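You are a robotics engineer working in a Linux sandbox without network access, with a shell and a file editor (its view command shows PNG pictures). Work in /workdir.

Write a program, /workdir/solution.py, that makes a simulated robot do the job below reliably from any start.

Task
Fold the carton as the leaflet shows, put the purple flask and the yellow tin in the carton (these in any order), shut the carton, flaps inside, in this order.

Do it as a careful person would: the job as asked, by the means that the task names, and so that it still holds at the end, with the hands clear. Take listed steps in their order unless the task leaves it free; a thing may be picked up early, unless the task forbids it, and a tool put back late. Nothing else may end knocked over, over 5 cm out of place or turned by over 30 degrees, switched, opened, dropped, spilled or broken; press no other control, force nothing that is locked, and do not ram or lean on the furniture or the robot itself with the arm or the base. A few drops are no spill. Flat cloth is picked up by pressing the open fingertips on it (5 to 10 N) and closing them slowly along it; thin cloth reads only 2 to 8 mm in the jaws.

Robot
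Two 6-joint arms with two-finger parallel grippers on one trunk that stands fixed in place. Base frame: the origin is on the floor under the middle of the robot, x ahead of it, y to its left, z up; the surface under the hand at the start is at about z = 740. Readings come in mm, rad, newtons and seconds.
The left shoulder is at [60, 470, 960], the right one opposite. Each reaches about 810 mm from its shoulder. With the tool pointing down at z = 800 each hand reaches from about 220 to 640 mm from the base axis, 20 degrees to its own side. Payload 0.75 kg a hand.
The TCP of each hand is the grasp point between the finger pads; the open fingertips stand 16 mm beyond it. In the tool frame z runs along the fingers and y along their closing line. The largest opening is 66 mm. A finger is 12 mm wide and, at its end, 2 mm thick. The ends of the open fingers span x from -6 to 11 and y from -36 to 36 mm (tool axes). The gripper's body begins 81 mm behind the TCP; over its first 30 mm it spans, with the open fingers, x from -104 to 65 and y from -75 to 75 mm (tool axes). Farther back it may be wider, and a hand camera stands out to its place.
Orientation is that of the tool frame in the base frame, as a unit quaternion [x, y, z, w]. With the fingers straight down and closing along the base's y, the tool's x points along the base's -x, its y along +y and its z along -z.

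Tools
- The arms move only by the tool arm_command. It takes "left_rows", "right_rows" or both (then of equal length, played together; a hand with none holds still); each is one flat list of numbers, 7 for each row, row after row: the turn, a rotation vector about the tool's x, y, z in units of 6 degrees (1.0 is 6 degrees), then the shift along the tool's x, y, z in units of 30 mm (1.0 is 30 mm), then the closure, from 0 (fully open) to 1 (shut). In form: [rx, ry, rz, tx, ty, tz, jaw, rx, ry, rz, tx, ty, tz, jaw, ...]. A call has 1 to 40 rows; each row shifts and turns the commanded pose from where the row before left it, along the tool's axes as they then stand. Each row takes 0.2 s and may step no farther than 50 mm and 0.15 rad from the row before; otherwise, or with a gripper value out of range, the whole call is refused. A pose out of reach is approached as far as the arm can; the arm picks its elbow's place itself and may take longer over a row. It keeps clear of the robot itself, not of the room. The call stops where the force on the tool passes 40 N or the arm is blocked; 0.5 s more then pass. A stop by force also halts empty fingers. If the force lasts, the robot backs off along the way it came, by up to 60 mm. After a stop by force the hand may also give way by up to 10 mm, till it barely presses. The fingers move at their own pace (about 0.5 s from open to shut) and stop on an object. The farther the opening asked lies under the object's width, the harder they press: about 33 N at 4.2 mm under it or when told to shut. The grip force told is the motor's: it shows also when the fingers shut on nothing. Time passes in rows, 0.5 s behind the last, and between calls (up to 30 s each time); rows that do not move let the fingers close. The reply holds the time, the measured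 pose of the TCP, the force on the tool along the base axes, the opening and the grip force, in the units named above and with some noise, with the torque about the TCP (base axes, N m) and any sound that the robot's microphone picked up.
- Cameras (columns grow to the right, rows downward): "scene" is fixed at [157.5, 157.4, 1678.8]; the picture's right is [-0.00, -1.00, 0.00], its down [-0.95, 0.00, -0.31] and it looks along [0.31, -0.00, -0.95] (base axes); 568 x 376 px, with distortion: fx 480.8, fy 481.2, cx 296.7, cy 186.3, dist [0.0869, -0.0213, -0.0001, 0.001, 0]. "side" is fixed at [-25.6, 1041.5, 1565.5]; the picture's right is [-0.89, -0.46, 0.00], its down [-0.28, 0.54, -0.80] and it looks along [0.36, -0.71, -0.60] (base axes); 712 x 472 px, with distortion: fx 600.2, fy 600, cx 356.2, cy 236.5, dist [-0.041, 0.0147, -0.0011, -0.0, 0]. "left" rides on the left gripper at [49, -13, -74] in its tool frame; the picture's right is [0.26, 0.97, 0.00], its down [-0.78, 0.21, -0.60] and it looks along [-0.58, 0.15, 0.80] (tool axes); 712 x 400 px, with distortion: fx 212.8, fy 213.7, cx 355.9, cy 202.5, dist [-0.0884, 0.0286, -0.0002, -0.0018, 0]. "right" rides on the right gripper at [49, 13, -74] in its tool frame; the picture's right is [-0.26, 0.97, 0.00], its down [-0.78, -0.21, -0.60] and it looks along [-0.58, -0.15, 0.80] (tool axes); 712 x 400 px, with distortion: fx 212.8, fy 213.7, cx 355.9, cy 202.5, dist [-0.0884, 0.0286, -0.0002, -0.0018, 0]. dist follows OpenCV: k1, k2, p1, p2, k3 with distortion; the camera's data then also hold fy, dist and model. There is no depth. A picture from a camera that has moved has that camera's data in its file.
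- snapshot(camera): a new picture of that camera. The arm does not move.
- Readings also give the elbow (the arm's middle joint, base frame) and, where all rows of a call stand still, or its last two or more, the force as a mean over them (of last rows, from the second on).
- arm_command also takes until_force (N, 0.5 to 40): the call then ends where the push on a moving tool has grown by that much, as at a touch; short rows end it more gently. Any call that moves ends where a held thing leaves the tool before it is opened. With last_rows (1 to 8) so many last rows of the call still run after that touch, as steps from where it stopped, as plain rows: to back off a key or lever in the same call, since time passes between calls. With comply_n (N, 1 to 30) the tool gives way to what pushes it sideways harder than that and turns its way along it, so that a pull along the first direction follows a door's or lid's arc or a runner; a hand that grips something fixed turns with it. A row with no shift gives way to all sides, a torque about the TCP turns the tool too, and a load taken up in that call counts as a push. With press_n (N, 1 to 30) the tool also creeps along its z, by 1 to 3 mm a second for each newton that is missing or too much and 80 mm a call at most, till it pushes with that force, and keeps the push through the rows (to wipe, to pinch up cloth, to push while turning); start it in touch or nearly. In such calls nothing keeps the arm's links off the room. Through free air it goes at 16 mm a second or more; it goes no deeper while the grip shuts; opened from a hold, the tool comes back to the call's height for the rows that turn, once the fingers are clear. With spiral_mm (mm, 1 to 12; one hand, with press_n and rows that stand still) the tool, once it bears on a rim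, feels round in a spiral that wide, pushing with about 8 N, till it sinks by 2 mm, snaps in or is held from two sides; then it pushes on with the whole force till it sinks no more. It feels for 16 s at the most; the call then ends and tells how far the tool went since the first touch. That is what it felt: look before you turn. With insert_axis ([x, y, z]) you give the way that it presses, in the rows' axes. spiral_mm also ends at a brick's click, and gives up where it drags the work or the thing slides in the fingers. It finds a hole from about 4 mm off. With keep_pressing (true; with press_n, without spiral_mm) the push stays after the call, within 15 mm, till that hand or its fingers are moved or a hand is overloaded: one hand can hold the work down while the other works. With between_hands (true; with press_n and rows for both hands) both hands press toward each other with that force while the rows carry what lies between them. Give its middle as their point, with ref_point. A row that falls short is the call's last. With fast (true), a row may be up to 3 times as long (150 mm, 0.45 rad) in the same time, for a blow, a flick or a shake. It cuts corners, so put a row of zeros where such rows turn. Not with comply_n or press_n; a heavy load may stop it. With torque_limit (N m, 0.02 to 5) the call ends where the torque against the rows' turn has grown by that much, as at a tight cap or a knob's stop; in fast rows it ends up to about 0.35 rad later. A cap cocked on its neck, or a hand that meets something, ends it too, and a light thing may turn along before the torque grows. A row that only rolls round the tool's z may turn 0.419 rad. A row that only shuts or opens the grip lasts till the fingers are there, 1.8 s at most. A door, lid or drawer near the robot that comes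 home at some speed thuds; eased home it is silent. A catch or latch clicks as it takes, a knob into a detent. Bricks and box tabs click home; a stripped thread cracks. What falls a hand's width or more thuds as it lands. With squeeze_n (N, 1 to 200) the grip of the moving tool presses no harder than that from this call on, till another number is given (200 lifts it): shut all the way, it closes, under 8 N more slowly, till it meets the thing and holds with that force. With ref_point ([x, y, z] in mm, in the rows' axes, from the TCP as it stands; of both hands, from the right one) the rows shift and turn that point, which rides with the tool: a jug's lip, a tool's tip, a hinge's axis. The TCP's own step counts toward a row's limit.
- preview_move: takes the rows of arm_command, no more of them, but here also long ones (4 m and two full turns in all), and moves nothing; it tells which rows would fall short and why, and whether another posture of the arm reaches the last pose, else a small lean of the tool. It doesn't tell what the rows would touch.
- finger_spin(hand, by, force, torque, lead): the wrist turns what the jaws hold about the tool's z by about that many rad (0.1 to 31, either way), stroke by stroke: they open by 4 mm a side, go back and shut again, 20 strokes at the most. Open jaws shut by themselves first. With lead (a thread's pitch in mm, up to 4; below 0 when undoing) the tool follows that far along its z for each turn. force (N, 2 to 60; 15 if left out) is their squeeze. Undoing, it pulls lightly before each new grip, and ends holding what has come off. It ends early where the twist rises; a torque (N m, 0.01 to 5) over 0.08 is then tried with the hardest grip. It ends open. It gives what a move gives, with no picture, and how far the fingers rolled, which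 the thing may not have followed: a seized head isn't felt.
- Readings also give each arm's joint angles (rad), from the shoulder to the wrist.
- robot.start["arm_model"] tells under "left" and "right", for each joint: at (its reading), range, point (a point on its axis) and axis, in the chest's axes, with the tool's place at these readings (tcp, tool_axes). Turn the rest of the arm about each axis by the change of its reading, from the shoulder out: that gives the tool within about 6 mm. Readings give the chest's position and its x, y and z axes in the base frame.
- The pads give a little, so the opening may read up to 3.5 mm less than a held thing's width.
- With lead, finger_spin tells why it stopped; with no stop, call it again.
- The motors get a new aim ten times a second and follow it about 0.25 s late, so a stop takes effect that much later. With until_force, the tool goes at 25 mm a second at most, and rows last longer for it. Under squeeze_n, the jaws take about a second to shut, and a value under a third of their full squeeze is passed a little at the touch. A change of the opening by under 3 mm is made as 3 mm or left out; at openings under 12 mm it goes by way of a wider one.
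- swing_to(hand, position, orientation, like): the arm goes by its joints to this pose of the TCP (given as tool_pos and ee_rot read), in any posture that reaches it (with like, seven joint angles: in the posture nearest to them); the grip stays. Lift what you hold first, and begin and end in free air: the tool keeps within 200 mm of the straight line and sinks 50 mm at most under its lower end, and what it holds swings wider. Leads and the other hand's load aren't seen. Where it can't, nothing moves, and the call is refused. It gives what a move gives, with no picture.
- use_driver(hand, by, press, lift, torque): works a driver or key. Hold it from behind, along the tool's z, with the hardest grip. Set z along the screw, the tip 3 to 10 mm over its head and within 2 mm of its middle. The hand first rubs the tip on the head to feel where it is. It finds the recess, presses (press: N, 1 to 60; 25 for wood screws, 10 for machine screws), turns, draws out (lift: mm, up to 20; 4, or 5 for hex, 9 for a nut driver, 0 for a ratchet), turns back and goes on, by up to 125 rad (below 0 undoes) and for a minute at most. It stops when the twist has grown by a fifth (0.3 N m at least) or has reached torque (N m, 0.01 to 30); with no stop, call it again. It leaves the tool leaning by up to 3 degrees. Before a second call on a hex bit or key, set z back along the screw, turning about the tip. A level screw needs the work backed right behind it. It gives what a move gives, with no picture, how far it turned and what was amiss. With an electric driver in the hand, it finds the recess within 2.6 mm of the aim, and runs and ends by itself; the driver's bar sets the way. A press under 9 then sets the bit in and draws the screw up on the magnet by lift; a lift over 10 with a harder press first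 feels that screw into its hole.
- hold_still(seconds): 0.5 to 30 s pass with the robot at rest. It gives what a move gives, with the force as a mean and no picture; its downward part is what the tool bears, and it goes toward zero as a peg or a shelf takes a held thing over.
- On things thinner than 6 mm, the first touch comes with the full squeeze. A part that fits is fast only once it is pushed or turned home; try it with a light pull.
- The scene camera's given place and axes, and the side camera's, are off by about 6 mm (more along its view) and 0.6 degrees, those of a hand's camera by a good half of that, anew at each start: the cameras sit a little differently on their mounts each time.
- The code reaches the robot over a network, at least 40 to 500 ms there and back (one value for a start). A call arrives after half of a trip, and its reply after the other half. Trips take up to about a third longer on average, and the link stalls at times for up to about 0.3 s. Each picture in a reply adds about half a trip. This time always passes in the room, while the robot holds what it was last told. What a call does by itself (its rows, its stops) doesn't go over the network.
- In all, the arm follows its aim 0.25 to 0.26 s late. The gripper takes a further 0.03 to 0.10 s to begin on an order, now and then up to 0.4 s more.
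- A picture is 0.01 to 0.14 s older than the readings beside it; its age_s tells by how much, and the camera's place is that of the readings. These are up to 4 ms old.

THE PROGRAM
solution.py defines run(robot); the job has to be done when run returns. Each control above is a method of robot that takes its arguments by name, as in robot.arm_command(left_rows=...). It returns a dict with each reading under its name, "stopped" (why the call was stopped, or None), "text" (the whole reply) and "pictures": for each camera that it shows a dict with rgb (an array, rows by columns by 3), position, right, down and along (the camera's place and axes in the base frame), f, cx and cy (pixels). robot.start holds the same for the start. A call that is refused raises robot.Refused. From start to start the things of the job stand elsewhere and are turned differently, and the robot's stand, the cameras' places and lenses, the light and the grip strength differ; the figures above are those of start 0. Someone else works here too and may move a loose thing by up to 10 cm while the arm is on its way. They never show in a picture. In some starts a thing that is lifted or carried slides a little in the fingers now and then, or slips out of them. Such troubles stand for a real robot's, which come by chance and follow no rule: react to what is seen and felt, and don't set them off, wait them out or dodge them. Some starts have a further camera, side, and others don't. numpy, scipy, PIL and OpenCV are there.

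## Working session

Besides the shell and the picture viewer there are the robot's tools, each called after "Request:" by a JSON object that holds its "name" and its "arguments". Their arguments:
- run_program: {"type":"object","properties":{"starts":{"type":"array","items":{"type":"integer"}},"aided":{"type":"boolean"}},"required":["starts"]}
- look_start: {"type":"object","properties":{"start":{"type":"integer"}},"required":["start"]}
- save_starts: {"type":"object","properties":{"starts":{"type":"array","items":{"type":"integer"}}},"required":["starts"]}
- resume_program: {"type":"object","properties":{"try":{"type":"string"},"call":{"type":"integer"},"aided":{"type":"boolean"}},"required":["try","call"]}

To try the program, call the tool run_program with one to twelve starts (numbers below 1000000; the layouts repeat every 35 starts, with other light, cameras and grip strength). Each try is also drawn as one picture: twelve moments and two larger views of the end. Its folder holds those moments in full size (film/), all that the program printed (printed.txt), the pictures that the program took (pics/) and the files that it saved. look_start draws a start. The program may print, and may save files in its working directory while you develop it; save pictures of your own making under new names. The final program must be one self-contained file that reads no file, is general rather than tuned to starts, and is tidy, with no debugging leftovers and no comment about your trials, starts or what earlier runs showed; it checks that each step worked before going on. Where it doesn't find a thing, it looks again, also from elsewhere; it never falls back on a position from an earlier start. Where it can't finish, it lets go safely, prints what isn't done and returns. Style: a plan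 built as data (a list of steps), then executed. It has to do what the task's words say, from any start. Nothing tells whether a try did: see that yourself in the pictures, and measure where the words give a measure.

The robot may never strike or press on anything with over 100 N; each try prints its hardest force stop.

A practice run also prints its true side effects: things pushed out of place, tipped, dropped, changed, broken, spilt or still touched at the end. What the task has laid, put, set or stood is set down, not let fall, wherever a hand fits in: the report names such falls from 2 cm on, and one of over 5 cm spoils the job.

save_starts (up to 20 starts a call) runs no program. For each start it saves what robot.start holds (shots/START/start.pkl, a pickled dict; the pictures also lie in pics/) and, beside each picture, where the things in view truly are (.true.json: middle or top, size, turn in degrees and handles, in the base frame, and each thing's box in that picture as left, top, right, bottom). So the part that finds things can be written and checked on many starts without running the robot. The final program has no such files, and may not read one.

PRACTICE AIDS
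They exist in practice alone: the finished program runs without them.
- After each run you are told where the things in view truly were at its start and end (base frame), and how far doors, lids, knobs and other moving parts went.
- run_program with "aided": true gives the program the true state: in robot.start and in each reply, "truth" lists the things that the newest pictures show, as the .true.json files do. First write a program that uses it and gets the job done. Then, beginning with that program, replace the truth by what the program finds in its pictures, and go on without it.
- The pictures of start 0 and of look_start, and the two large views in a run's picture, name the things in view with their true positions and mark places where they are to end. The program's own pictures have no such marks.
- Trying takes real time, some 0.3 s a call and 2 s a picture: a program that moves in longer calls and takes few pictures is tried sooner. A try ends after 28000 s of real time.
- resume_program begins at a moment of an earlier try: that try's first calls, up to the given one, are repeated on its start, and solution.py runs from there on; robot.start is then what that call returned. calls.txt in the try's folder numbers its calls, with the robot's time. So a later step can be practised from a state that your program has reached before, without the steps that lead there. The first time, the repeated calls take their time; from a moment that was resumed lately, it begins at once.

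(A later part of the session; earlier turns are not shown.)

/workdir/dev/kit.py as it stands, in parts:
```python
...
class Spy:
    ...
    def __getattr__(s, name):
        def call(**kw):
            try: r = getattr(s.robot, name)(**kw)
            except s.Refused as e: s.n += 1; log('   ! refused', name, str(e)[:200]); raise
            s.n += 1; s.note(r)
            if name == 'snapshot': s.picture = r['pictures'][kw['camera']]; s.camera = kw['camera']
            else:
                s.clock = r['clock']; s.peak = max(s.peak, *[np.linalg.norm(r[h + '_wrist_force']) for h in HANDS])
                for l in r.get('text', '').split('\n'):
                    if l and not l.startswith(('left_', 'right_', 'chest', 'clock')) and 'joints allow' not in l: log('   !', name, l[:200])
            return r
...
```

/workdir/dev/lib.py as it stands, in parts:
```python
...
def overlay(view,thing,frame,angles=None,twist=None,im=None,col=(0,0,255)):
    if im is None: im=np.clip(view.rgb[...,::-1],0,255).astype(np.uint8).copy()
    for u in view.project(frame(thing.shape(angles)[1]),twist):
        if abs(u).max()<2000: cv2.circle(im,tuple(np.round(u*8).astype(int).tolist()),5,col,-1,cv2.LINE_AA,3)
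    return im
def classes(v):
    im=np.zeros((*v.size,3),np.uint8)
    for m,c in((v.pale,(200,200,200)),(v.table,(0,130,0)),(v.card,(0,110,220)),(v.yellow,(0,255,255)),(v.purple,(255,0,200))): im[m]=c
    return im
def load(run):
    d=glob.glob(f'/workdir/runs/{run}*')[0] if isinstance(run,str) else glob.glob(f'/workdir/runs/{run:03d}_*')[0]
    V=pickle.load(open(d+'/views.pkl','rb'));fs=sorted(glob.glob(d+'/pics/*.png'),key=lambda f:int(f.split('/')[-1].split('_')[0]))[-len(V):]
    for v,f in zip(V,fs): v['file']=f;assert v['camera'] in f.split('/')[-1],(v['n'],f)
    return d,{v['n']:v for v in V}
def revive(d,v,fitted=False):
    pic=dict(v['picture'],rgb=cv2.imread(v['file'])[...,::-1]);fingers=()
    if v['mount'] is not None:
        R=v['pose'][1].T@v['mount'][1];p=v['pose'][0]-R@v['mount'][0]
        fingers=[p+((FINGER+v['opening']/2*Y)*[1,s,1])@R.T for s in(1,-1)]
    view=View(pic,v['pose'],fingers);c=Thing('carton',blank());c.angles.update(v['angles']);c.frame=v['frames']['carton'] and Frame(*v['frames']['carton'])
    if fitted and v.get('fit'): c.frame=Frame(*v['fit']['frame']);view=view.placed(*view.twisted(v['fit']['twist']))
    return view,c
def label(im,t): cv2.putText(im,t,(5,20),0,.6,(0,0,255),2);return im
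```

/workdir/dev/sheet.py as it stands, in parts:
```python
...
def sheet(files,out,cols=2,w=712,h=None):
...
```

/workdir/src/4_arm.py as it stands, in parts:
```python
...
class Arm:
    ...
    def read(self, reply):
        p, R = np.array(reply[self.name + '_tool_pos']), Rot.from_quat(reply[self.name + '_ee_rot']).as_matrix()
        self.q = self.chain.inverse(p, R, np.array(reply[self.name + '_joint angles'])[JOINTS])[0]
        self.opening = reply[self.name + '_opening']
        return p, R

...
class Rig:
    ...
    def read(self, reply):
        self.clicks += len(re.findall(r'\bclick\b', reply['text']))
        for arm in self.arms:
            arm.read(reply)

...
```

Request:
{"name": "run_program", "arguments": {"starts": [3,4,9,17], "aided": true}}

```text
start 3: the program ran to its end; ended at 569 s after 184 calls; force stops 0; side effects: none; picture: runs/057_start3/film.png
truly, at the start (base frame, mm): carton middle [315.0, -132.0, 741.0], turned 5.0 degrees; purple flask middle [508.0, 47.0, 753.0], turned -54.0 degrees; carton inside top [315.0, -130.0, 743.0], turned 5.0 degrees; yellow tin middle [510.0, -106.0, 753.0], turned 103.0 degrees; carton right lid wing middle [391.0, 59.0, 741.0], turned to 0.0 degrees (shut 90.0, open 0.0); carton lid middle [300.0, 48.0, 741.0], turned to 0.0 degrees (shut 90.0, open 0.0); carton lid flap middle [293.0, 132.0, 741.0], turned to 0.0 degrees (shut 90.0, open 0.0); battery cell middle [460.0, -372.0, 752.0], turned -90.0 degrees; carton back wall middle [307.0, -39.0, 741.0], turned to -0.0 degrees (shut 90.0, open 0.0); carton right back ear middle [408.0, -32.0, 741.0], turned to 0.0 degrees (shut 90.0, open 0.0); carton right front ear middle [423.0, -218.0, 741.0], turned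 to 0.0 degrees (shut 90.0, open 0.0); battery cell middle [350.0, -372.0, 752.0], turned -90.0 degrees; carton left lid wing middle [209.0, 43.0, 741.0], turned to 0.0 degrees (shut 90.0, open 0.0); carton inner wall middle [327.0, -269.0, 741.0], turned to 0.0 degrees (shut 90.0, open 0.0); parts board middle [405.0, -400.0, 743.0], turned -90.0 degrees; carton wall top middle [325.0, -247.0, 741.0], turned to 0.0 degrees (shut 90.0, open 0.0)
truly, at the end (base frame, mm): carton middle [360.0, -71.0, 741.0], turned 0.0 degrees; purple flask middle [576.0, -190.0, 753.0], turned 2.0 degrees; carton inside top [360.0, -70.0, 743.0], turned 0.0 degrees; yellow tin middle [532.0, -95.0, 753.0], turned 102.0 degrees; orange roller middle [322.0, -440.0, 755.0], turned 180.0 degrees; orange roller middle [376.0, -440.0, 755.0], turned 0.0 degrees; orange roller middle [434.0, -440.0, 755.0], turned 180.0 degrees; battery cell middle [350.0, -372.0, 752.0], turned -90.0 degrees; parts board middle [405.0, -400.0, 743.0], turned -90.0 degrees; blue gear middle [225.0, -445.0, 750.0], turned 90.0 degrees; brass pinion middle [225.0, -510.0, 750.0], turned 90.0 degrees; turntable base middle [389.0, -595.0, 764.0], turned -90.0 degrees; purple t-shirt middle [384.0, 609.0, 758.0], its own corners (two of the hem, then the upper outer ends) [[167.0, 723.0, 742.0], [217.0, 427.0, 742.0], [482.0, 364.0, 743.0], [499.0, 753.0, 748.0]], the middle of its top edge [551.0, 617.0, 747.0], 34% lying open; orange roller middle [490.0, -440.0, 755.0], turned 180.0 degrees; large gear middle [225.0, -365.0, 752.0], turned 90.0 degrees; battery cell middle [460.0, -372.0, 752.0], turned -90.0 degrees
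truly, parts that move: carton right lid wing turns from 90 (shut) to 0 (open) degrees: 0 at the start, 0 to 0.5 on the way, 0.4 at the end; carton lid turns from 90 (shut) to 0 (open) degrees: 0 at the start, -0.1 to 0 on the way, -0 at the end; carton lid flap turns from 90 (shut) to 0 (open) degrees: 0 at the start, 0 to 0.3 on the way, 0.2 at the end; carton back wall turns from 90 (shut) to 0 (open) degrees: -0 at the start, -0.1 to 0.2 on the way, 0.1 at the end; carton right back ear turns from 90 (shut) to 0 (open) degrees: 0 at the start, -17.1 to 154.3 on the way, 87.9 at the end; carton right front ear turns from 90 (shut) to 0 (open) degrees: 0 at the start, -17.1 to 148.8 on the way, 86.6 at the end; carton left lid wing turns from 90 (shut) to 0 (open) degrees: 0 at the start, 0 to 0.2 on the way, 0.1 at the end; carton inner wall turns from 90 (shut) to 0 (open) degrees: 0 at the start, 0 to 0.2 on the way, 0.1 at the end
Trouble with "slide the carton to where its near side is in reach": the left camera does not show the carton
Trouble with "turn in the back ears": the left camera does not show the carton
Trouble with "turn in the front ears": the right camera does not show the carton
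Trouble with "turn in the front ears": the right camera does not show the carton
Trouble with "turn in the front ears": the right camera does not show the carton
Trouble with "turn in the front ears": the right camera does not show the carton
FAILED 8 turn in the front ears
END carton=360,-71,741,0,0 pflask=576,-190,753,2,0 ytin=532,-95,753,102,0 fbear=88 ffear=87 nbear=90 fside=81 nside=80 nfear=-7

start 4: the program ran to its end; ended at 537 s after 172 calls; force stops 1, the hardest at 40 N; side effects: none; picture: runs/057_start4/film.png
truly, at the start (base frame, mm): carton middle [344.0, -38.0, 741.0], turned 6.0 degrees; purple flask middle [524.0, 21.0, 753.0], turned 123.0 degrees; carton inside top [344.0, -36.0, 743.0], turned 6.0 degrees; yellow tin middle [525.0, -186.0, 753.0], turned -146.0 degrees; carton lid middle [324.0, 142.0, 741.0], turned to 0.0 degrees (shut 90.0, open 0.0); carton back wall middle [334.0, 55.0, 741.0], turned to -0.0 degrees (shut 90.0, open 0.0); carton right lid wing middle [414.0, 155.0, 741.0], turned to 0.0 degrees (shut 90.0, open 0.0); carton left lid wing middle [233.0, 135.0, 741.0], turned to 0.0 degrees (shut 90.0, open 0.0); carton right back ear middle [434.0, 65.0, 741.0], turned to 0.0 degrees (shut 90.0, open 0.0); carton lid flap middle [314.0, 225.0, 741.0], turned to 0.0 degrees (shut 90.0, open 0.0); carton inner wall middle [360.0, -175.0, 741.0], turned to 0.0 degrees (shut 90.0, open 0.0); carton left back ear middle [234.0, 43.0, 741.0], turned to 0.0 degrees (shut 90.0, open 0.0); carton wall top middle [357.0, -153.0, 741.0], turned to 0.0 degrees (shut 90.0, open 0.0); carton front wall middle [355.0, -130.0, 741.0], turned to -0.0 degrees (shut 90.0, open 0.0); carton left front ear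 middle [255.0, -143.0, 741.0], turned to 0.0 degrees (shut 90.0, open 0.0); battery cell middle [350.0, -372.0, 752.0], turned -90.0 degrees
truly, at the end (base frame, mm): carton middle [362.0, -37.0, 741.0], turned 1.0 degrees; purple flask middle [528.0, -76.0, 753.0], turned -180.0 degrees; carton inside top [362.0, -36.0, 743.0], turned 1.0 degrees; yellow tin middle [525.0, -186.0, 753.0], turned -146.0 degrees; orange roller middle [322.0, -440.0, 755.0], turned 180.0 degrees; orange roller middle [376.0, -440.0, 755.0], turned 0.0 degrees; orange roller middle [434.0, -440.0, 755.0], turned 180.0 degrees; battery cell middle [350.0, -372.0, 752.0], turned -90.0 degrees; parts board middle [405.0, -400.0, 743.0], turned -90.0 degrees; blue gear middle [225.0, -445.0, 750.0], turned 90.0 degrees; purple t-shirt middle [384.0, 609.0, 758.0], its own corners (two of the hem, then the upper outer ends) [[167.0, 723.0, 742.0], [217.0, 427.0, 742.0], [482.0, 364.0, 743.0], [499.0, 753.0, 748.0]], the middle of its top edge [551.0, 617.0, 747.0], 34% lying open; brass pinion middle [225.0, -510.0, 750.0], turned 90.0 degrees; turntable base middle [389.0, -595.0, 764.0], turned -90.0 degrees; orange roller middle [490.0, -440.0, 755.0], turned 180.0 degrees; large gear middle [225.0, -365.0, 752.0], turned 90.0 degrees; battery cell middle [460.0, -372.0, 752.0], turned -90.0 degrees
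truly, parts that move: carton lid turns from 90 (shut) to 0 (open) degrees: 0 at the start, -0.1 to 0 on the way, -0 at the end; carton back wall turns from 90 (shut) to 0 (open) degrees: -0 at the start, -0.1 to 0.2 on the way, 0.1 at the end; carton right lid wing turns from 90 (shut) to 0 (open) degrees: 0 at the start, 0 to 0.1 on the way, 0.1 at the end; carton left lid wing turns from 90 (shut) to 0 (open) degrees: 0 at the start, 0 to 0.1 on the way, 0.1 at the end; carton right back ear turns from 90 (shut) to 0 (open) degrees: 0 at the start, -19.8 to 154.4 on the way, 89.2 at the end; carton lid flap turns from 90 (shut) to 0 (open) degrees: 0 at the start, 0 to 0.1 on the way, 0.1 at the end; carton inner wall turns from 90 (shut) to 0 (open) degrees: 0 at the start, 0 to 0.1 on the way, 0 at the end; carton left back ear turns from 90 (shut) to 0 (open) degrees: 0 at the start, -22.7 to 154.7 on the way, 90.4 at the end
Trouble with "fold up the near side": a move was cut short: stopped in row 4 (right hand): the force on the tool passed its limit at 40 N (the readings are from after the stop); the commanded pose is now the measured one
Trouble with "turn in the front ears": the right camera does not show the carton
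Trouble with "turn in the front ears": the right camera does not show the carton
Trouble with "turn in the front ears": the right camera does not show the carton
Trouble with "turn in the front ears": the right camera does not show the carton
FAILED 8 turn in the front ears
END carton=362,-37,741,1,0 pflask=528,-76,753,-180,0 ytin=525,-186,753,-146,0 fbear=89 nbear=90 nfear=-8 nside=79 fside=79 ffear=87

start 9: the program ran to its end; ended at 372 s after 131 calls; force stops 0; side effects: none; picture: runs/057_start9/film.png
truly, at the start (base frame, mm): carton middle [447.0, 53.0, 741.0], turned -3.0 degrees; purple flask middle [513.0, -157.0, 753.0], turned 30.0 degrees; carton inside top [447.0, 55.0, 743.0], turned -3.0 degrees; yellow tin middle [638.0, 87.0, 753.0], turned -114.0 degrees; purple t-shirt middle [484.0, 659.0, 758.0], its own corners (two of the hem, then the upper outer ends) [[267.0, 773.0, 742.0], [317.0, 477.0, 742.0], [582.0, 414.0, 743.0], [599.0, 803.0, 748.0]], the middle of its top edge [651.0, 667.0, 747.0], 34% lying open; large gear middle [325.0, -315.0, 752.0], turned 90.0 degrees; carton left front ear middle [342.0, -35.0, 741.0], turned to 0.0 degrees (shut 90.0, open 0.0); carton inner wall middle [439.0, -84.0, 741.0], turned to 0.0 degrees (shut 90.0, open 0.0); carton wall top middle [440.0, -62.0, 741.0], turned to 0.0 degrees (shut 90.0, open 0.0); carton front wall middle [442.0, -40.0, 741.0], turned to -0.0 degrees (shut 90.0, open 0.0); battery cell middle [450.0, -322.0, 752.0], turned -90.0 degrees; blue gear middle [325.0, -395.0, 750.0], turned 90.0 degrees; orange roller middle [422.0, -390.0, 755.0], turned 180.0 degrees; carton left side middle [347.0, 59.0, 741.0], turned to 0.0 degrees (shut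 90.0, open 0.0); carton right front ear middle [542.0, -47.0, 741.0], turned to 0.0 degrees (shut 90.0, open 0.0); orange roller middle [476.0, -390.0, 755.0], turned 0.0 degrees
truly, at the end (base frame, mm): carton middle [341.0, 61.0, 741.0], turned 0.0 degrees; purple flask middle [531.0, -161.0, 753.0], turned -1.0 degrees; carton inside top [341.0, 62.0, 743.0], turned 0.0 degrees; yellow tin middle [638.0, 87.0, 753.0], turned -114.0 degrees; brass pinion middle [325.0, -460.0, 750.0], turned 90.0 degrees; blue gear middle [325.0, -395.0, 750.0], turned 90.0 degrees; orange roller middle [422.0, -390.0, 755.0], turned 180.0 degrees; orange roller middle [476.0, -390.0, 755.0], turned 0.0 degrees; speed knob middle [325.0, -625.0, 750.0], turned 90.0 degrees; carton lid flap middle [342.0, 325.0, 742.0], turned to 0.1 degrees (shut 90.0, open 0.0); large gear middle [325.0, -315.0, 752.0], turned 90.0 degrees; turntable base middle [489.0, -545.0, 764.0], turned -90.0 degrees; battery cell middle [450.0, -322.0, 752.0], turned -90.0 degrees; orange roller middle [534.0, -390.0, 755.0], turned 180.0 degrees; parts board middle [505.0, -350.0, 743.0], turned -90.0 degrees; purple t-shirt middle [484.0, 659.0, 758.0], its own corners (two of the hem, then the upper outer ends) [[267.0, 773.0, 742.0], [317.0, 477.0, 742.0], [582.0, 414.0, 743.0], [599.0, 803.0, 748.0]], the middle of its top edge [651.0, 667.0, 747.0], 34% lying open
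truly, parts that move: carton left front ear turns from 90 (shut) to 0 (open) degrees: 0 at the start, 0 to 0 on the way, 0 at the end; carton inner wall turns from 90 (shut) to 0 (open) degrees: 0 at the start, 0 to 0.1 on the way, 0.1 at the end; carton wall top turns from 90 (shut) to 0 (open) degrees: 0 at the start, -0.1 to 0 on the way, -0.1 at the end; carton front wall turns from 90 (shut) to 0 (open) degrees: -0 at the start, -0 to 0.1 on the way, 0.1 at the end; carton left side turns from 90 (shut) to 0 (open) degrees: 0 at the start, 0 to 0.2 on the way, 0.2 at the end; carton right front ear turns from 90 (shut) to 0 (open) degrees: 0 at the start, -18.7 to 0 on the way, -6.6 at the end; carton lid flap turns from 90 (shut) to 0 (open) degrees: 0 at the start, 0 to 0.2 on the way, 0.1 at the end; carton back wall turns from 90 (shut) to 0 (open) degrees: -0 at the start, -0 to 0.1 on the way, 0 at the end
Trouble with "slide the blank to where its far side is in reach": the left camera does not show the carton
Trouble with "fold up the far side": the left camera does not show the carton
Trouble with "fold up the far side": the left camera does not show the carton
Trouble with "fold up the far side": the left camera does not show the carton
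Trouble with "fold up the far side": the left camera does not show the carton
FAILED 4 fold up the far side
END carton=341,61,741,0,0 pflask=531,-161,753,-1,0 ytin=638,87,753,-114,0 ffear=-7 fbear=-7 fside=85

start 17: the program ran to its end; ended at 333 s after 126 calls; force stops 0; side effects: none; picture: runs/057_start17/film.png
truly, at the start (base frame, mm): carton middle [344.0, 109.0, 741.0], turned 33.0 degrees; purple flask middle [544.0, 219.0, 753.0], turned -83.0 degrees; carton inside top [343.0, 110.0, 743.0], turned 33.0 degrees; yellow tin middle [527.0, -5.0, 753.0], turned -14.0 degrees; carton left front ear middle [312.0, -25.0, 741.0], turned to 0.0 degrees (shut 90.0, open 0.0); large gear middle [275.0, -215.0, 752.0], turned 90.0 degrees; carton left side middle [260.0, 53.0, 741.0], turned to 0.0 degrees (shut 90.0, open 0.0); carton right back ear middle [377.0, 241.0, 741.0], turned to 0.0 degrees (shut 90.0, open 0.0); carton back wall middle [293.0, 187.0, 741.0], turned to -0.0 degrees (shut 90.0, open 0.0); carton right lid wing middle [319.0, 312.0, 741.0], turned to 0.0 degrees (shut 90.0, open 0.0); carton wall top middle [408.0, 12.0, 741.0], turned to 0.0 degrees (shut 90.0, open 0.0); carton inner wall middle [420.0, -6.0, 741.0], turned to 0.0 degrees (shut 90.0, open 0.0); carton front wall middle [395.0, 31.0, 741.0], turned to -0.0 degrees (shut 90.0, open 0.0); carton lid middle [245.0, 260.0, 741.0], turned to -0.0 degrees (shut 90.0, open 0.0); carton right side middle [428.0, 164.0, 741.0], turned to 0.0 degrees (shut 90.0, open 0.0); battery cell middle [400.0, -222.0, 752.0], turned -90.0 degrees
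truly, at the end (base frame, mm): carton middle [309.0, 95.0, 741.0], turned 2.0 degrees; purple flask middle [544.0, 219.0, 753.0], turned -83.0 degrees; carton inside top [309.0, 97.0, 743.0], turned 2.0 degrees; yellow tin middle [527.0, -5.0, 753.0], turned -14.0 degrees; speed knob middle [275.0, -525.0, 750.0], turned 90.0 degrees; turntable base middle [439.0, -445.0, 764.0], turned -90.0 degrees; carton lid flap middle [301.0, 360.0, 742.0], turned to 0.2 degrees (shut 90.0, open 0.0); brass pinion middle [275.0, -360.0, 750.0], turned 90.0 degrees; orange roller middle [372.0, -290.0, 755.0], turned 180.0 degrees; blue gear middle [275.0, -295.0, 750.0], turned 90.0 degrees; orange roller middle [426.0, -290.0, 755.0], turned 0.0 degrees; carton lid middle [303.0, 276.0, 742.0], turned to -0.0 degrees (shut 90.0, open 0.0); carton right lid wing middle [394.0, 281.0, 742.0], turned to 0.2 degrees (shut 90.0, open 0.0); turntable platter middle [440.0, -680.0, 756.0], turned 90.0 degrees; orange roller middle [484.0, -290.0, 755.0], turned 180.0 degrees; carton left lid wing middle [212.0, 276.0, 742.0], turned to 0.1 degrees (shut 90.0, open 0.0)
truly, parts that move: carton left front ear turns from 90 (shut) to 0 (open) degrees: 0 at the start, 0 to 0 on the way, 0 at the end; carton left side turns from 90 (shut) to 0 (open) degrees: 0 at the start, 0 to 0.1 on the way, 0.1 at the end; carton right back ear turns from 90 (shut) to 0 (open) degrees: 0 at the start, -20.3 to 0.1 on the way, -6.8 at the end; carton back wall turns from 90 (shut) to 0 (open) degrees: -0 at the start, -0.1 to 0.1 on the way, 0 at the end; carton right lid wing turns from 90 (shut) to 0 (open) degrees: 0 at the start, 0 to 0.2 on the way, 0.2 at the end; carton wall top turns from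 90 (shut) to 0 (open) degrees: 0 at the start, -0.1 to 0 on the way, -0.1 at the end; carton inner wall turns from 90 (shut) to 0 (open) degrees: 0 at the start, 0 to 0.1 on the way, 0.1 at the end; carton front wall turns from 90 (shut) to 0 (open) degrees: -0 at the start, -0 to -0 on the way, 0 at the end
Trouble with "slide the blank to where its far side is in reach": the left camera does not show the carton
Trouble with "slide the blank to where its far side is in reach": the left camera does not show the carton
Trouble with "slide the blank to where its far side is in reach": the left camera does not show the carton
Trouble with "slide the carton to where its near side is in reach": the left camera does not show the carton
Trouble with "slide the carton to where its near side is in reach": the left camera does not show the carton
Trouble with "slide the carton to where its near side is in reach": the left camera does not show the carton
Trouble with "slide the carton to where its near side is in reach": the left camera does not show the carton
FAILED 5 slide the carton to where its near side is in reach
END carton=309,95,741,2,0 pflask=544,219,753,-83,0 ytin=527,-5,753,-14,0 fbear=-7 fside=83 ffear=-7
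```

```bash
cd /workdir; cut -c1-200 runs/057_start3/log.txt | grep -v spot | head -150
```

```text
0 0s STEP 0 find the blank, the tin and the flask
3 7s    carton=315,-132,741,5,0 pflask=508,47,753,-54,0 ytin=510,-106,753,103,0 
4 7s STEP 1 calibrate the hands and cameras
32 64s   no sighting
52 104s   calibrated (316.6 -136.4 4.8) (315.0 -132.0 5.0) (-1.5 0.2 -0.3 3.6 0.7 -0.9)(-1.5 3.0 -0.7) (0.0 0.1 -0.0 -0.8 -0.1 -1.9)(1.7 -3.4 0.2)
52 104s STEP 2 make room for folding
54 113s   r(165 138 78) e(1 1 0) F(1 1 -2) o66.0/66   
56 118s   r(200 158 15) e(2 2 2) F(1 1 -3) o41.4/0   
57 123s   r(253 -88 16) e(4 -1 3) F(-3 -0 -1) o41.4/0  pflask=576,-190,753,2,1 
60 137s   r(193 -10 85) e(1 0 1) F(-1 -0 -0) o66.0/66   
62 141s   r(196 19 15) e(2 3 2) F(-3 -2 1) o50.4/0   
63 144s   r(218 27 15) e(-1 -1 2) F(0 1 -2) o50.4/0  ytin=532,-95,753,102,0 
65 152s STEP 3 slide the blank to where its far side is in reach
66 159s   l(54 200 50) e(-1 -0 -0) F(-0 2 2) o11.7/12   
67 159s   look left (317.7 -136.2 5.3) err(2.7 -4.2 0.3) 79/0 tw(-0.7 -0.1 -0.2)
68 166s   l(56 202 2) e(2 2 -0) F(-2 1 -8) o11.7/12 r(39 -135 51) e(-1 0 1) F(0 0 0) o12.0/12   
69 166s   look right (315.1 -133.9 4.7) err(0.1 -1.9 -0.3) 136/0 tw(-0.6 -0.3 -0.7)
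70 173s   l(55 200 100) e(1 -0 -0) F(-1 1 1) o11.7/12 r(41 -136 100) e(1 -1 -0) F(-0 1 1) o12.0/12  carton=309,-121,742,1,0 
71 173s   look left (310.8 -126.9 1.4) err(1.8 -5.9 0.4) 114/1 tw(-0.4 -0.0 0.3)
72 182s STEP 4 fold up the far side
73 187s   l(-21 26 47) e(-1 1 -3) F(-0 2 3) o65.7/66   
74 187s   look left (310.7 -129.6 1.5) err(1.7 -8.6 0.5) 84/0 tw(-0.3 0.4 -0.4)
75 196s   l(-20 26 2) e(-0 1 -0) F(-0 1 -20) o65.4/66 r(124 -25 25) e(-2 0 0) F(1 -0 -0) o65.4/66  carton=309,-119,741,1,0 
76 196s   look right (309.9 -125.8 1.4) err(0.9 -6.8 0.4) 99/0 tw(0.1 -0.4 -0.1)
77 200s   r(119 -25 1) e(-0 -0 1) F(-4 -0 -18) o64.5/63   
78 205s   r(57 -28 3) e(2 -3 1) F(-7 2 -21) o56.7/54  carton=305,-120,741,0,0 fside=24 
79 208s   r(125 -24 26) e(-0 1 1) F(-0 -1 -0) o64.5/66  fside=8 
80 208s   look right (306.3 -125.1 0.3) err(1.3 -5.1 0.3) 95/0 tw(0.4 0.1 0.1)
81 214s   l(-20 22 2) e(-4 2 -0) F(6 -6 -23) o66.0/66 r(63 -24 21) e(0 1 4) F(-2 1 -11) o65.1/66  fbear=-5 ffear=-5 fside=138 
82 220s   held fbear=-17 ffear=-17 fside=142
83 224s   l(-20 22 2) e(-4 2 -0) F(3 -6 -24) o66.0/66 r(95 -25 69) e(1 -0 -1) F(-2 -0 2) o64.5/66  fbear=-4 ffear=-4 fside=82 
85 239s   r(0 2 136) e(0 2 1) F(0 -0 -1) o64.5/66   
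86 239s   look right (305.0 -123.5 -0.3) err(1.0 -3.5 -0.3) 110/0 tw(0.3 -0.2 -0.1)
86 239s   measure far side 84.0 true 82
87 242s STEP 5 slide the carton to where its near side is in reach
88 248s   l(22 201 49) e(0 1 -1) F(-1 -0 2) o12.3/12   
89 248s   look left (305.0 -123.5 -0.3) err(1.0 -3.5 -0.3) None
89 248s   >> Trouble with "slide the carton to where its near side is in reach": the left camera does not show the carton
92 252s   l(22 201 49) e(-1 1 -0) F(2 -4 -2) o22.2/22   
95 263s   l(22 201 50) e(-0 1 0) F(1 -3 -2) o12.3/12   
96 263s   look left (306.3 -123.5 0.1) err(2.3 -3.5 0.1) 61/12 tw(-0.7 -0.1 -0.1)
97 271s   l(20 200 2) e(-1 -0 -0) F(1 0 -10) o12.3/12 r(22 -135 51) e(-0 0 1) F(2 2 -4) o12.6/12   
98 271s   look right (304.4 -121.2 -0.6) err(0.4 -2.2 -0.6) 108/3 tw(-0.5 -0.3 -0.7)
99 280s   l(21 200 101) e(-0 -0 1) F(1 -1 -1) o12.3/12 r(23 -135 99) e(1 0 -1) F(-0 0 1) o12.6/12  carton=366,-78,742,0,0 
100 280s   look left (369.9 -80.4 0.4) err(3.9 -2.4 0.4) 113/0 tw(0.4 0.3 -0.2)
101 288s STEP 6 fold up the near side
102 294s   l(18 25 51) e(-2 0 1) F(1 -2 -1) o65.7/66   
103 294s   look left (368.3 -81.9 0.8) err(2.3 -3.9 0.8) 95/1 tw(-0.1 0.4 -0.0)
104 303s   l(19 25 3) e(-1 0 0) F(-1 2 -18) o65.7/66 r(-125 -27 25) e(0 -2 -0) F(-1 -1 4) o66.0/66   
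105 303s   look right (367.2 -82.7 0.4) err(1.2 -5.7 0.4) 70/0 tw(0.1 0.2 0.4)
106 307s   r(-121 -27 1) e(-2 -2 1) F(5 2 -20) o63.9/63   
107 308s   r(-121 -27 1) e(-2 -2 1) F(5 2 -19) o60.3/60   
108 310s   r(-121 -26 1) e(-2 -1 1) F(5 1 -19) o57.3/56   
109 311s   r(-118 -27 1) e(1 -2 1) F(3 2 -20) o54.3/53   
110 312s   r(-118 -26 2) e(1 -1 2) F(2 1 -19) o54.0/50  nside=2 
111 317s   r(-64 -25 4) e(2 -0 1) F(7 1 -21) o51.6/44  carton=366,-76,741,1,0 nside=32 
112 321s   r(-125 -26 24) e(1 -1 -1) F(-1 -0 2) o66.0/66  nside=12 
113 321s   look right (367.1 -82.3 0.5) err(1.1 -6.3 -0.5) 70/0 tw(0.1 0.0 0.2)
114 327s   l(20 27 3) e(-1 2 0) F(-2 -2 -22) o65.7/66 r(-62 -24 20) e(-0 1 3) F(6 2 -11) o66.0/66  nbear=-7 nside=139 nfear=-7 
115 333s   held nbear=-21 nside=144 nfear=-21
116 337s   l(20 28 3) e(-1 2 0) F(2 -5 -22) o65.7/66 r(-93 -26 68) e(1 -1 -2) F(-1 0 2) o66.0/66  nbear=-7 nside=83 nfear=-7 
118 352s   r(-0 1 135) e(-0 1 -0) F(-1 -2 2) o66.0/66   
119 352s   look right (367.1 -80.4 0.6) err(1.1 -4.4 0.6) 124/0 tw(0.1 -0.3 -0.5)
119 352s   measure near side 82.5 true 83
120 356s STEP 7 turn in the back ears
121 362s   r(-0 -7 51) e(-0 -2 1) F(1 3 -2) o54.0/54   
122 362s   look right (367.4 -79.5 0.1) err(1.4 -3.5 0.1) 101/0 tw(-0.5 -0.3 -0.7)
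123 370s   l(107 106 56) e(-1 1 -1) F(-0 0 2) o19.5/20 r(1 -6 3) e(1 -1 0) F(-0 1 -20) o54.0/54   
124 370s   look left (367.4 -79.5 0.7) err(1.4 -3.5 0.7) 96/0 tw(-0.2 -0.3 -0.3)
125 375s   l(72 60 22) e(2 2 0) F(0 -2 -1) o12.9/13  fbear=154 fside=84 
126 381s   held 
127 387s   l(-111 106 57) e(-3 1 -0) F(1 -0 0) o19.8/20  fbear=88 fside=77 
128 387s   look left (367.4 -79.5 0.7) err(1.4 -3.5 0.7) None
128 387s   >> Trouble with "turn in the back ears": the left camera does not show the carton
131 391s   l(-109 106 58) e(1 0 1) F(1 -3 -3) o30.9/30 r(0 -6 4) e(0 0 1) F(-0 -0 -0) o61.8/64   
135 408s   r(-2 -4 48) e(-2 1 -2) F(-1 -3 3) o54.0/54   
136 408s   look right (365.9 -82.6 0.2) err(0.9 -6.6 0.2) 102/0 tw(-0.9 -0.3 -1.1)
137 417s   l(-108 104 55) e(0 -1 -2) F(-1 3 4) o19.8/20 r(2 -6 3) e(2 -1 -0) F(-2 -1 -18) o53.7/54  carton=364,-77,741,0,0 
138 417s   look left (363.5 -80.6 -0.2) err(-0.5 -3.6 -0.2) 55/10 tw(0.5 -0.2 0.4)
139 422s   l(-74 60 22) e(-4 1 -0) F(1 -3 -2) o4.8/13  nbear=172 nside=98 
140 428s   held nbear=156 nside=91
142 441s   r(2 71 137) e(2 -0 2) F(-1 -1 0) o66.0/66  nbear=90 nside=80 
143 441s   look right (364.5 -82.0 0.2) err(0.5 -4.0 0.2) 126/0 tw(-0.2 0.1 -1.4)
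143 441s   measure far back ear 85.5 true 88
143 441s   measure near back ear 87.0 true 90
144 446s STEP 8 turn in the front ears
145 451s   l(-2 5 50) e(-2 0 0) F(-0 2 1) o54.0/54   
146 451s   look left (364.4 -79.9 0.1) err(0.4 -1.9 0.1) 63/0 tw(-0.7 0.2 -1.2)
147 458s   l(0 6 2) e(0 1 -1) F(0 -1 -21) o54.0/54 r(108 -105 57) e(0 0 -0) F(0 0 -0) o20.4/20   
148 458s   look right (364.6 -80.2 0.7) err(1.6 -3.2 0.7) 70/0 tw(0.3 0.2 0.1)
149 464s   r(72 -63 23) e(2 -4 1) F(1 4 -4) o12.6/13  ffear=147 fside=87 
150 470s   held ffear=149
151 475s   r(-108 -106 56) e(0 -1 -1) F(-2 -2 6) o19.8/20  ffear=87 fside=81 
152 475s   look right (364.6 -80.2 0.7) err(1.6 -4.2 0.7) None
152 475s   >> Trouble with "turn in the front ears": the right camera does not show the carton
155 480s   l(-0 7 3) e(0 -1 1) F(-0 1 -1) o63.9/64 r(-109 -107 54) e(-1 -0 -1) F(-1 -3 5) o30.6/30   
159 495s   l(-2 5 48) e(-2 -0 -2) F(-1 4 3) o54.0/54   
160 495s   look left (362.3 -79.5 0.5) err(-0.7 -3.5 0.5) 62/0 tw(-1.0 -0.1 -0.6)
161 502s   l(1 7 2) e(1 2 -1) F(-0 -0 -20) o53.7/54 r(-107 -105 57) e(1 -0 0) F(1 2 -3) o20.4/20  carton=362,-75,741,0,0 
162 502s   look right (362.3 -79.5 0.5) err(0.3 -4.5 0.5) None
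162 502s   >> Trouble with "turn in the front ears": the right camera does not show the carton
165 507s   l(1 6 4) e(0 -1 1) F(0 -1 -1) o62.1/64 r(-108 -105 57) e(0 0 -0) F(-0 -1 2) o30.3/30   
169 522s   l(-1 4 49) e(-1 -1 -1) F(1 -0 0) o54.0/54   
170 522s   look left (361.7 -78.4 0.2) err(-0.3 -4.4 0.2) 63/0 tw(-0.9 -0.1 -0.6)
171 530s   l(-0 6 2) e(-0 1 -1) F(-0 0 -20) o54.0/54 r(-108 -104 56) e(-0 1 -1) F(-1 -3 4) o20.1/20  carton=361,-73,741,0,0 
172 530s   look right (361.7 -78.4 0.2) err(0.7 -5.4 0.2) None
172 530s   >> Trouble with "turn in the front ears": the right camera does not show the carton
175 534s   l(-0 6 3) e(0 -0 1) F(1 -1 -1) o62.1/64 r(-109 -104 55) e(-0 -0 -1) F(-1 -3 4) o30.3/30   
178 548s   l(-1 5 49) e(-1 0 -1) F(-0 1 1) o54.0/54   
179 548s   look left (360.6 -75.9 -0.2) err(0.6 -2.9 -0.2) 67/0 tw(-0.6 0.2 -0.8)
180 556s   l(-0 6 2) e(-0 1 -1) F(0 -1 -20) o54.0/54 r(-108 -106 57) e(0 -1 0) F(0 2 -2) o19.8/20   
181 556s   look right (360.6 -75.9 -0.2) err(0.6 -3.9 -0.2) None
181 556s   >> Trouble with "turn in the front ears": the right camera does not show the carton
181 556s   >> FAILED 8 turn in the front ears
183 568s    carton=360,-71,741,0,0 
184 568s   >> END carton=360,-71,741,0,0 pflask=576,-190,753,2,0 ytin=532,-95,753,102,0 fbear=88 ffear=87 nbear=90 fside=81 nside=80 nfear=-7
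```

```bash
cd /workdir; for s in 4 9 17; do echo == $s; grep -E "look|calibrated|measure|STEP|>>|!" runs/057_start$s/log.txt | cut -c1-170 | head -44; done
```

```text
== 4
0 0s STEP 0 find the blank, the tin and the flask
4 8s STEP 1 calibrate the hands and cameras
52 103s   calibrated (347.4 -43.7 6.2) (344.0 -38.0 6.0) (-0.5 0.9 -1.5 2.0 0.5 0.8)(2.2 0.4 0.3) (0.4 0.3 0.0 -2.8 -0.5 3.2)(-2.5 3.7 -4.3)
52 103s STEP 2 make room for folding
59 127s STEP 3 slide the blank to where its far side is in reach
61 133s   look left (347.4 -43.2 6.3) err(3.4 -5.2 0.3) 115/0 tw(-0.9 0.0 -0.5)
63 140s   look right (346.7 -41.4 6.0) err(2.7 -4.4 -1.0) 102/0 tw(-0.1 0.0 0.6)
65 148s   look left (314.3 -49.7 1.6) err(1.3 -7.7 -0.4) 147/1 tw(-1.2 -0.2 -0.4)
66 156s STEP 4 fold up the far side
68 162s   look left (314.9 -50.4 2.1) err(1.9 -8.4 0.1) 135/0 tw(-0.8 0.3 -0.6)
70 170s   look right (315.8 -49.1 2.0) err(2.8 -7.1 0.0) 100/0 tw(-0.0 -0.1 0.1)
74 183s   look right (313.4 -49.1 1.0) err(3.4 -6.1 0.0) 94/0 tw(0.4 0.2 0.7)
80 214s   look right (314.0 -48.4 0.7) err(3.0 -5.4 -0.3) 106/0 tw(-0.1 -0.1 -0.3)
80 214s   measure far side 84.0 true 83
81 218s STEP 5 slide the carton to where its near side is in reach
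83 224s   look left (314.5 -48.5 0.8) err(3.5 -5.5 -0.2) 102/5 tw(-0.7 0.4 -0.8)
85 231s   look right (313.5 -46.4 0.5) err(3.5 -3.4 -0.5) 106/5 tw(0.1 0.0 0.4)
87 239s   look left (370.8 -48.2 0.4) err(3.8 -4.2 -0.6) 123/0 tw(0.2 0.2 -0.5)
88 247s STEP 6 fold up the near side
90 252s   look left (370.3 -48.7 0.8) err(3.3 -4.7 -0.2) 87/1 tw(-0.1 0.6 -0.6)
92 261s   look right (368.7 -49.7 0.7) err(2.7 -6.7 -0.3) 69/0 tw(0.2 0.3 0.7)
94 267s    ! arm_command stops so far: 1, the hardest at 40 N
94 267s    ! arm_command stopped in row 4 (right hand): the force on the tool passed its limit at 40 N (the readings are from after the stop); the commanded pose is now t
94 267s   >> Trouble with "fold up the near side": a move was cut short: stopped in row 4 (right hand): the force on the tool passed its limit at 40 N (the readings are f
95 268s    ! swing_to stops so far: 1, the hardest at 40 N
96 268s    ! swing_to stops so far: 1, the hardest at 40 N
97 270s    ! arm_command stops so far: 1, the hardest at 40 N
98 279s    ! arm_command stops so far: 1, the hardest at 40 N
99 281s    ! arm_command stops so far: 1, the hardest at 40 N
101 288s    ! arm_command stops so far: 1, the hardest at 40 N
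102 288s   look left (369.2 -49.4 0.9) err(3.2 -6.4 -0.1) 92/0 tw(-0.4 0.1 -0.2)
103 297s    ! arm_command stops so far: 1, the hardest at 40 N
104 297s   look right (368.7 -49.1 0.7) err(2.7 -7.1 -0.3) 70/1 tw(0.2 0.1 0.5)
105 301s    ! arm_command stops so far: 1, the hardest at 40 N
106 302s    ! arm_command stops so far: 1, the hardest at 40 N
107 303s    ! arm_command stops so far: 1, the hardest at 40 N
108 308s    ! arm_command stops so far: 1, the hardest at 40 N
109 312s    ! arm_command stops so far: 1, the hardest at 40 N
110 312s   look right (368.7 -48.2 0.9) err(2.7 -7.2 -0.1) 71/0 tw(0.2 0.0 0.4)
111 318s    ! arm_command stops so far: 1, the hardest at 40 N
112 324s    ! hold_still stops so far: 1, the hardest at 40 N
113 328s    ! arm_command stops so far: 1, the hardest at 40 N
114 336s    ! arm_command stops so far: 1, the hardest at 40 N
115 343s    ! arm_command stops so far: 1, the hardest at 40 N
== 9
0 0s STEP 0 find the blank, the tin and the flask
4 7s STEP 1 calibrate the hands and cameras
51 96s   calibrated (441.6 51.8 -3.3) (447.0 53.0 -3.0) (-0.1 0.4 -0.3 0.3 2.1 -0.5)(-0.8 4.3 0.2) (-0.4 0.2 0.1 1.1 1.5 -3.4)(-3.2 -3.3 5.5)
51 96s STEP 2 make room for folding
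58 118s STEP 3 slide the blank to where its far side is in reach
60 124s   look left (441.9 52.2 -3.2) err(-5.1 -0.8 -0.2) 102/0 tw(-0.3 -0.0 -0.7)
62 132s   look right (440.3 53.6 -3.4) err(-6.7 -0.4 -0.4) 134/3 tw(0.2 -0.0 0.5)
65 142s   look left (330.0 68.0 0.0) err(-17.0 4.0 2.0) None
65 142s   >> Trouble with "slide the blank to where its far side is in reach": the left camera does not show the carton
70 154s STEP 4 fold up the far side
72 160s   look right (339.7 62.7 -2.3) err(-7.3 -1.3 -0.3) 108/0 tw(-0.1 -0.5 -0.5)
74 168s   look left (339.3 63.5 -2.3) err(-7.7 -0.5 -0.3) 122/16 tw(-0.3 0.3 -0.3)
78 180s   look left (335.2 63.8 -0.8) err(-6.8 -1.2 0.2) 113/16 tw(-0.2 0.3 -0.1)
84 211s   look left (335.2 63.8 -0.8) err(-6.8 -0.2 -0.8) None
84 211s   >> Trouble with "fold up the far side": the left camera does not show the carton
91 224s   look right (334.8 62.2 -0.4) err(-7.2 -1.8 -0.4) 96/0 tw(0.2 -0.6 -0.5)
93 233s   look left (334.4 64.9 -0.2) err(-7.6 0.9 -0.2) 131/15 tw(-0.6 0.7 -0.8)
99 263s   look left (334.4 64.9 -0.2) err(-7.6 0.9 -0.2) None
99 263s   >> Trouble with "fold up the far side": the left camera does not show the carton
106 276s   look right (333.4 62.8 -0.6) err(-8.6 -1.2 -0.6) 90/0 tw(-0.1 -0.4 -0.4)
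108 285s   look left (333.9 64.1 -0.5) err(-7.1 1.1 -0.5) 124/15 tw(-0.5 0.5 -0.3)
114 316s   look left (333.9 64.1 -0.5) err(-7.1 2.1 -0.5) None
114 316s   >> Trouble with "fold up the far side": the left camera does not show the carton
121 329s   look right (333.0 61.3 -0.5) err(-8.0 -0.7 -0.5) 95/0 tw(-0.1 -0.4 -0.4)
123 337s   look left (333.3 62.5 -0.4) err(-7.7 1.5 -0.4) 122/15 tw(-0.5 0.7 -0.6)
129 368s   look left (333.3 62.5 -0.4) err(-7.7 1.5 -0.4) None
129 368s   >> Trouble with "fold up the far side": the left camera does not show the carton
129 368s   >> FAILED 4 fold up the far side
131 372s   >> END carton=341,61,741,0,0 pflask=531,-161,753,-1,0 ytin=638,87,753,-114,0 ffear=-7 fbear=-7 fside=85
== 17
0 0s STEP 0 find the blank, the tin and the flask
4 8s STEP 1 calibrate the hands and cameras
51 105s   calibrated (345.0 108.6 33.6) (344.0 109.0 33.0) (0.1 0.1 0.2 -1.8 0.3 2.3)(-1.9 -0.1 -1.4) (-1.4 -0.2 0.4 3.8 -0.1 -0.6)(-2.3 -1.7 4.3)
51 105s STEP 2 make room for folding
52 105s STEP 3 slide the blank to where its far side is in reach
54 114s   look left (345.6 107.3 33.5) err(1.6 -1.7 0.5) 78/2 tw(-0.2 0.0 -0.1)
56 121s   look right (342.6 109.8 33.6) err(-1.4 1.8 0.6) 90/3 tw(0.2 -0.0 0.3)
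59 132s   look left (310.0 104.0 0.0) err(-16.0 3.0 -5.0) None
59 132s   >> Trouble with "slide the blank to where its far side is in reach": the left camera does not show the carton
66 151s   look left (326.1 102.5 5.1) err(0.1 1.5 0.1) 69/0 tw(-0.1 -0.0 -0.4)
68 159s   look right (324.3 103.2 5.4) err(-1.7 2.2 0.4) 112/0 tw(0.5 0.4 0.1)
70 166s   look left (310.0 100.0 0.0) err(-7.0 3.0 -2.0) None
70 166s   >> Trouble with "slide the blank to where its far side is in reach": the left camera does not show the carton
77 184s   look left (315.4 98.7 2.1) err(-1.6 1.7 0.1) 68/1 tw(-0.6 -0.1 -0.6)
79 192s   look right (314.5 98.8 2.6) err(-2.5 1.8 0.6) 89/1 tw(0.6 0.3 0.2)
81 198s   look left (310.0 96.0 0.0) err(-2.0 2.0 0.0) None
81 198s   >> Trouble with "slide the blank to where its far side is in reach": the left camera does not show the carton
86 211s STEP 4 fold up the far side
88 217s   look right (311.4 95.1 1.0) err(-0.6 1.1 1.0) 119/0 tw(0.0 0.1 0.2)
90 226s   look left (310.7 95.7 0.7) err(-1.3 1.7 0.7) 123/12 tw(-0.4 0.8 -0.6)
94 238s   look left (307.7 95.4 1.6) err(-1.3 1.4 0.6) 118/9 tw(-0.2 0.5 -0.2)
100 269s   look left (307.7 95.2 2.0) err(-1.3 0.2 -0.0) 43/8 tw(-0.1 0.2 -0.4)
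100 269s   measure far side 82.5 true 83
101 274s STEP 5 slide the carton to where its near side is in reach
103 279s   look left (307.7 95.2 2.0) err(-1.3 0.2 -0.0) None
103 279s   >> Trouble with "slide the carton to where its near side is in reach": the left camera does not show the carton
110 295s   look left (306.8 94.4 3.0) err(-2.2 -0.6 1.0) None
110 295s   >> Trouble with "slide the carton to where its near side is in reach": the left camera does not show the carton
117 311s   look left (306.8 94.4 3.0) err(-2.2 -0.6 1.0) None
117 311s   >> Trouble with "slide the carton to where its near side is in reach": the left camera does not show the carton
124 327s   look left (306.8 94.4 3.0) err(-2.2 -0.6 1.0) None
124 327s   >> Trouble with "slide the carton to where its near side is in reach": the left camera does not show the carton
124 327s   >> FAILED 5 slide the carton to where its near side is in reach
126 333s   >> END carton=309,95,741,2,0 pflask=544,219,753,-83,0 ytin=527,-5,753,-14,0 fbear=-7 fside=83 ffear=-7
```

```bash
cd /workdir; sed -i "s/'chest', 'clock'))/'chest', 'clock', 'stops so far'))/" dev/kit.py; cat > dev/v.py <<'E'
"""v.py RUN:n[c] ... : fitted overlays"""
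exec(open('/workdir/dev/lib.py').read())
ims=[]
for a in sys.argv[1:]:
    if ':' in a: run,a=a.split(':');d,V=load(run)
    v=V[int(a.rstrip('cr'))];view,c=revive(d,v,True)
    ims.append(label(cv2.imread(v['file']) if a.endswith('r') else overlay(view,c,c.frame,im=classes(view) if a.endswith('c') else None),run+' '+a))
sheet(ims,'/workdir/tmp/s.png',2,712)
E
python3 dev/v.py 057_start3:89 89c 152 152c 057_start9:84 84c 057_start17:81 81c
```

```text
(no output)
```

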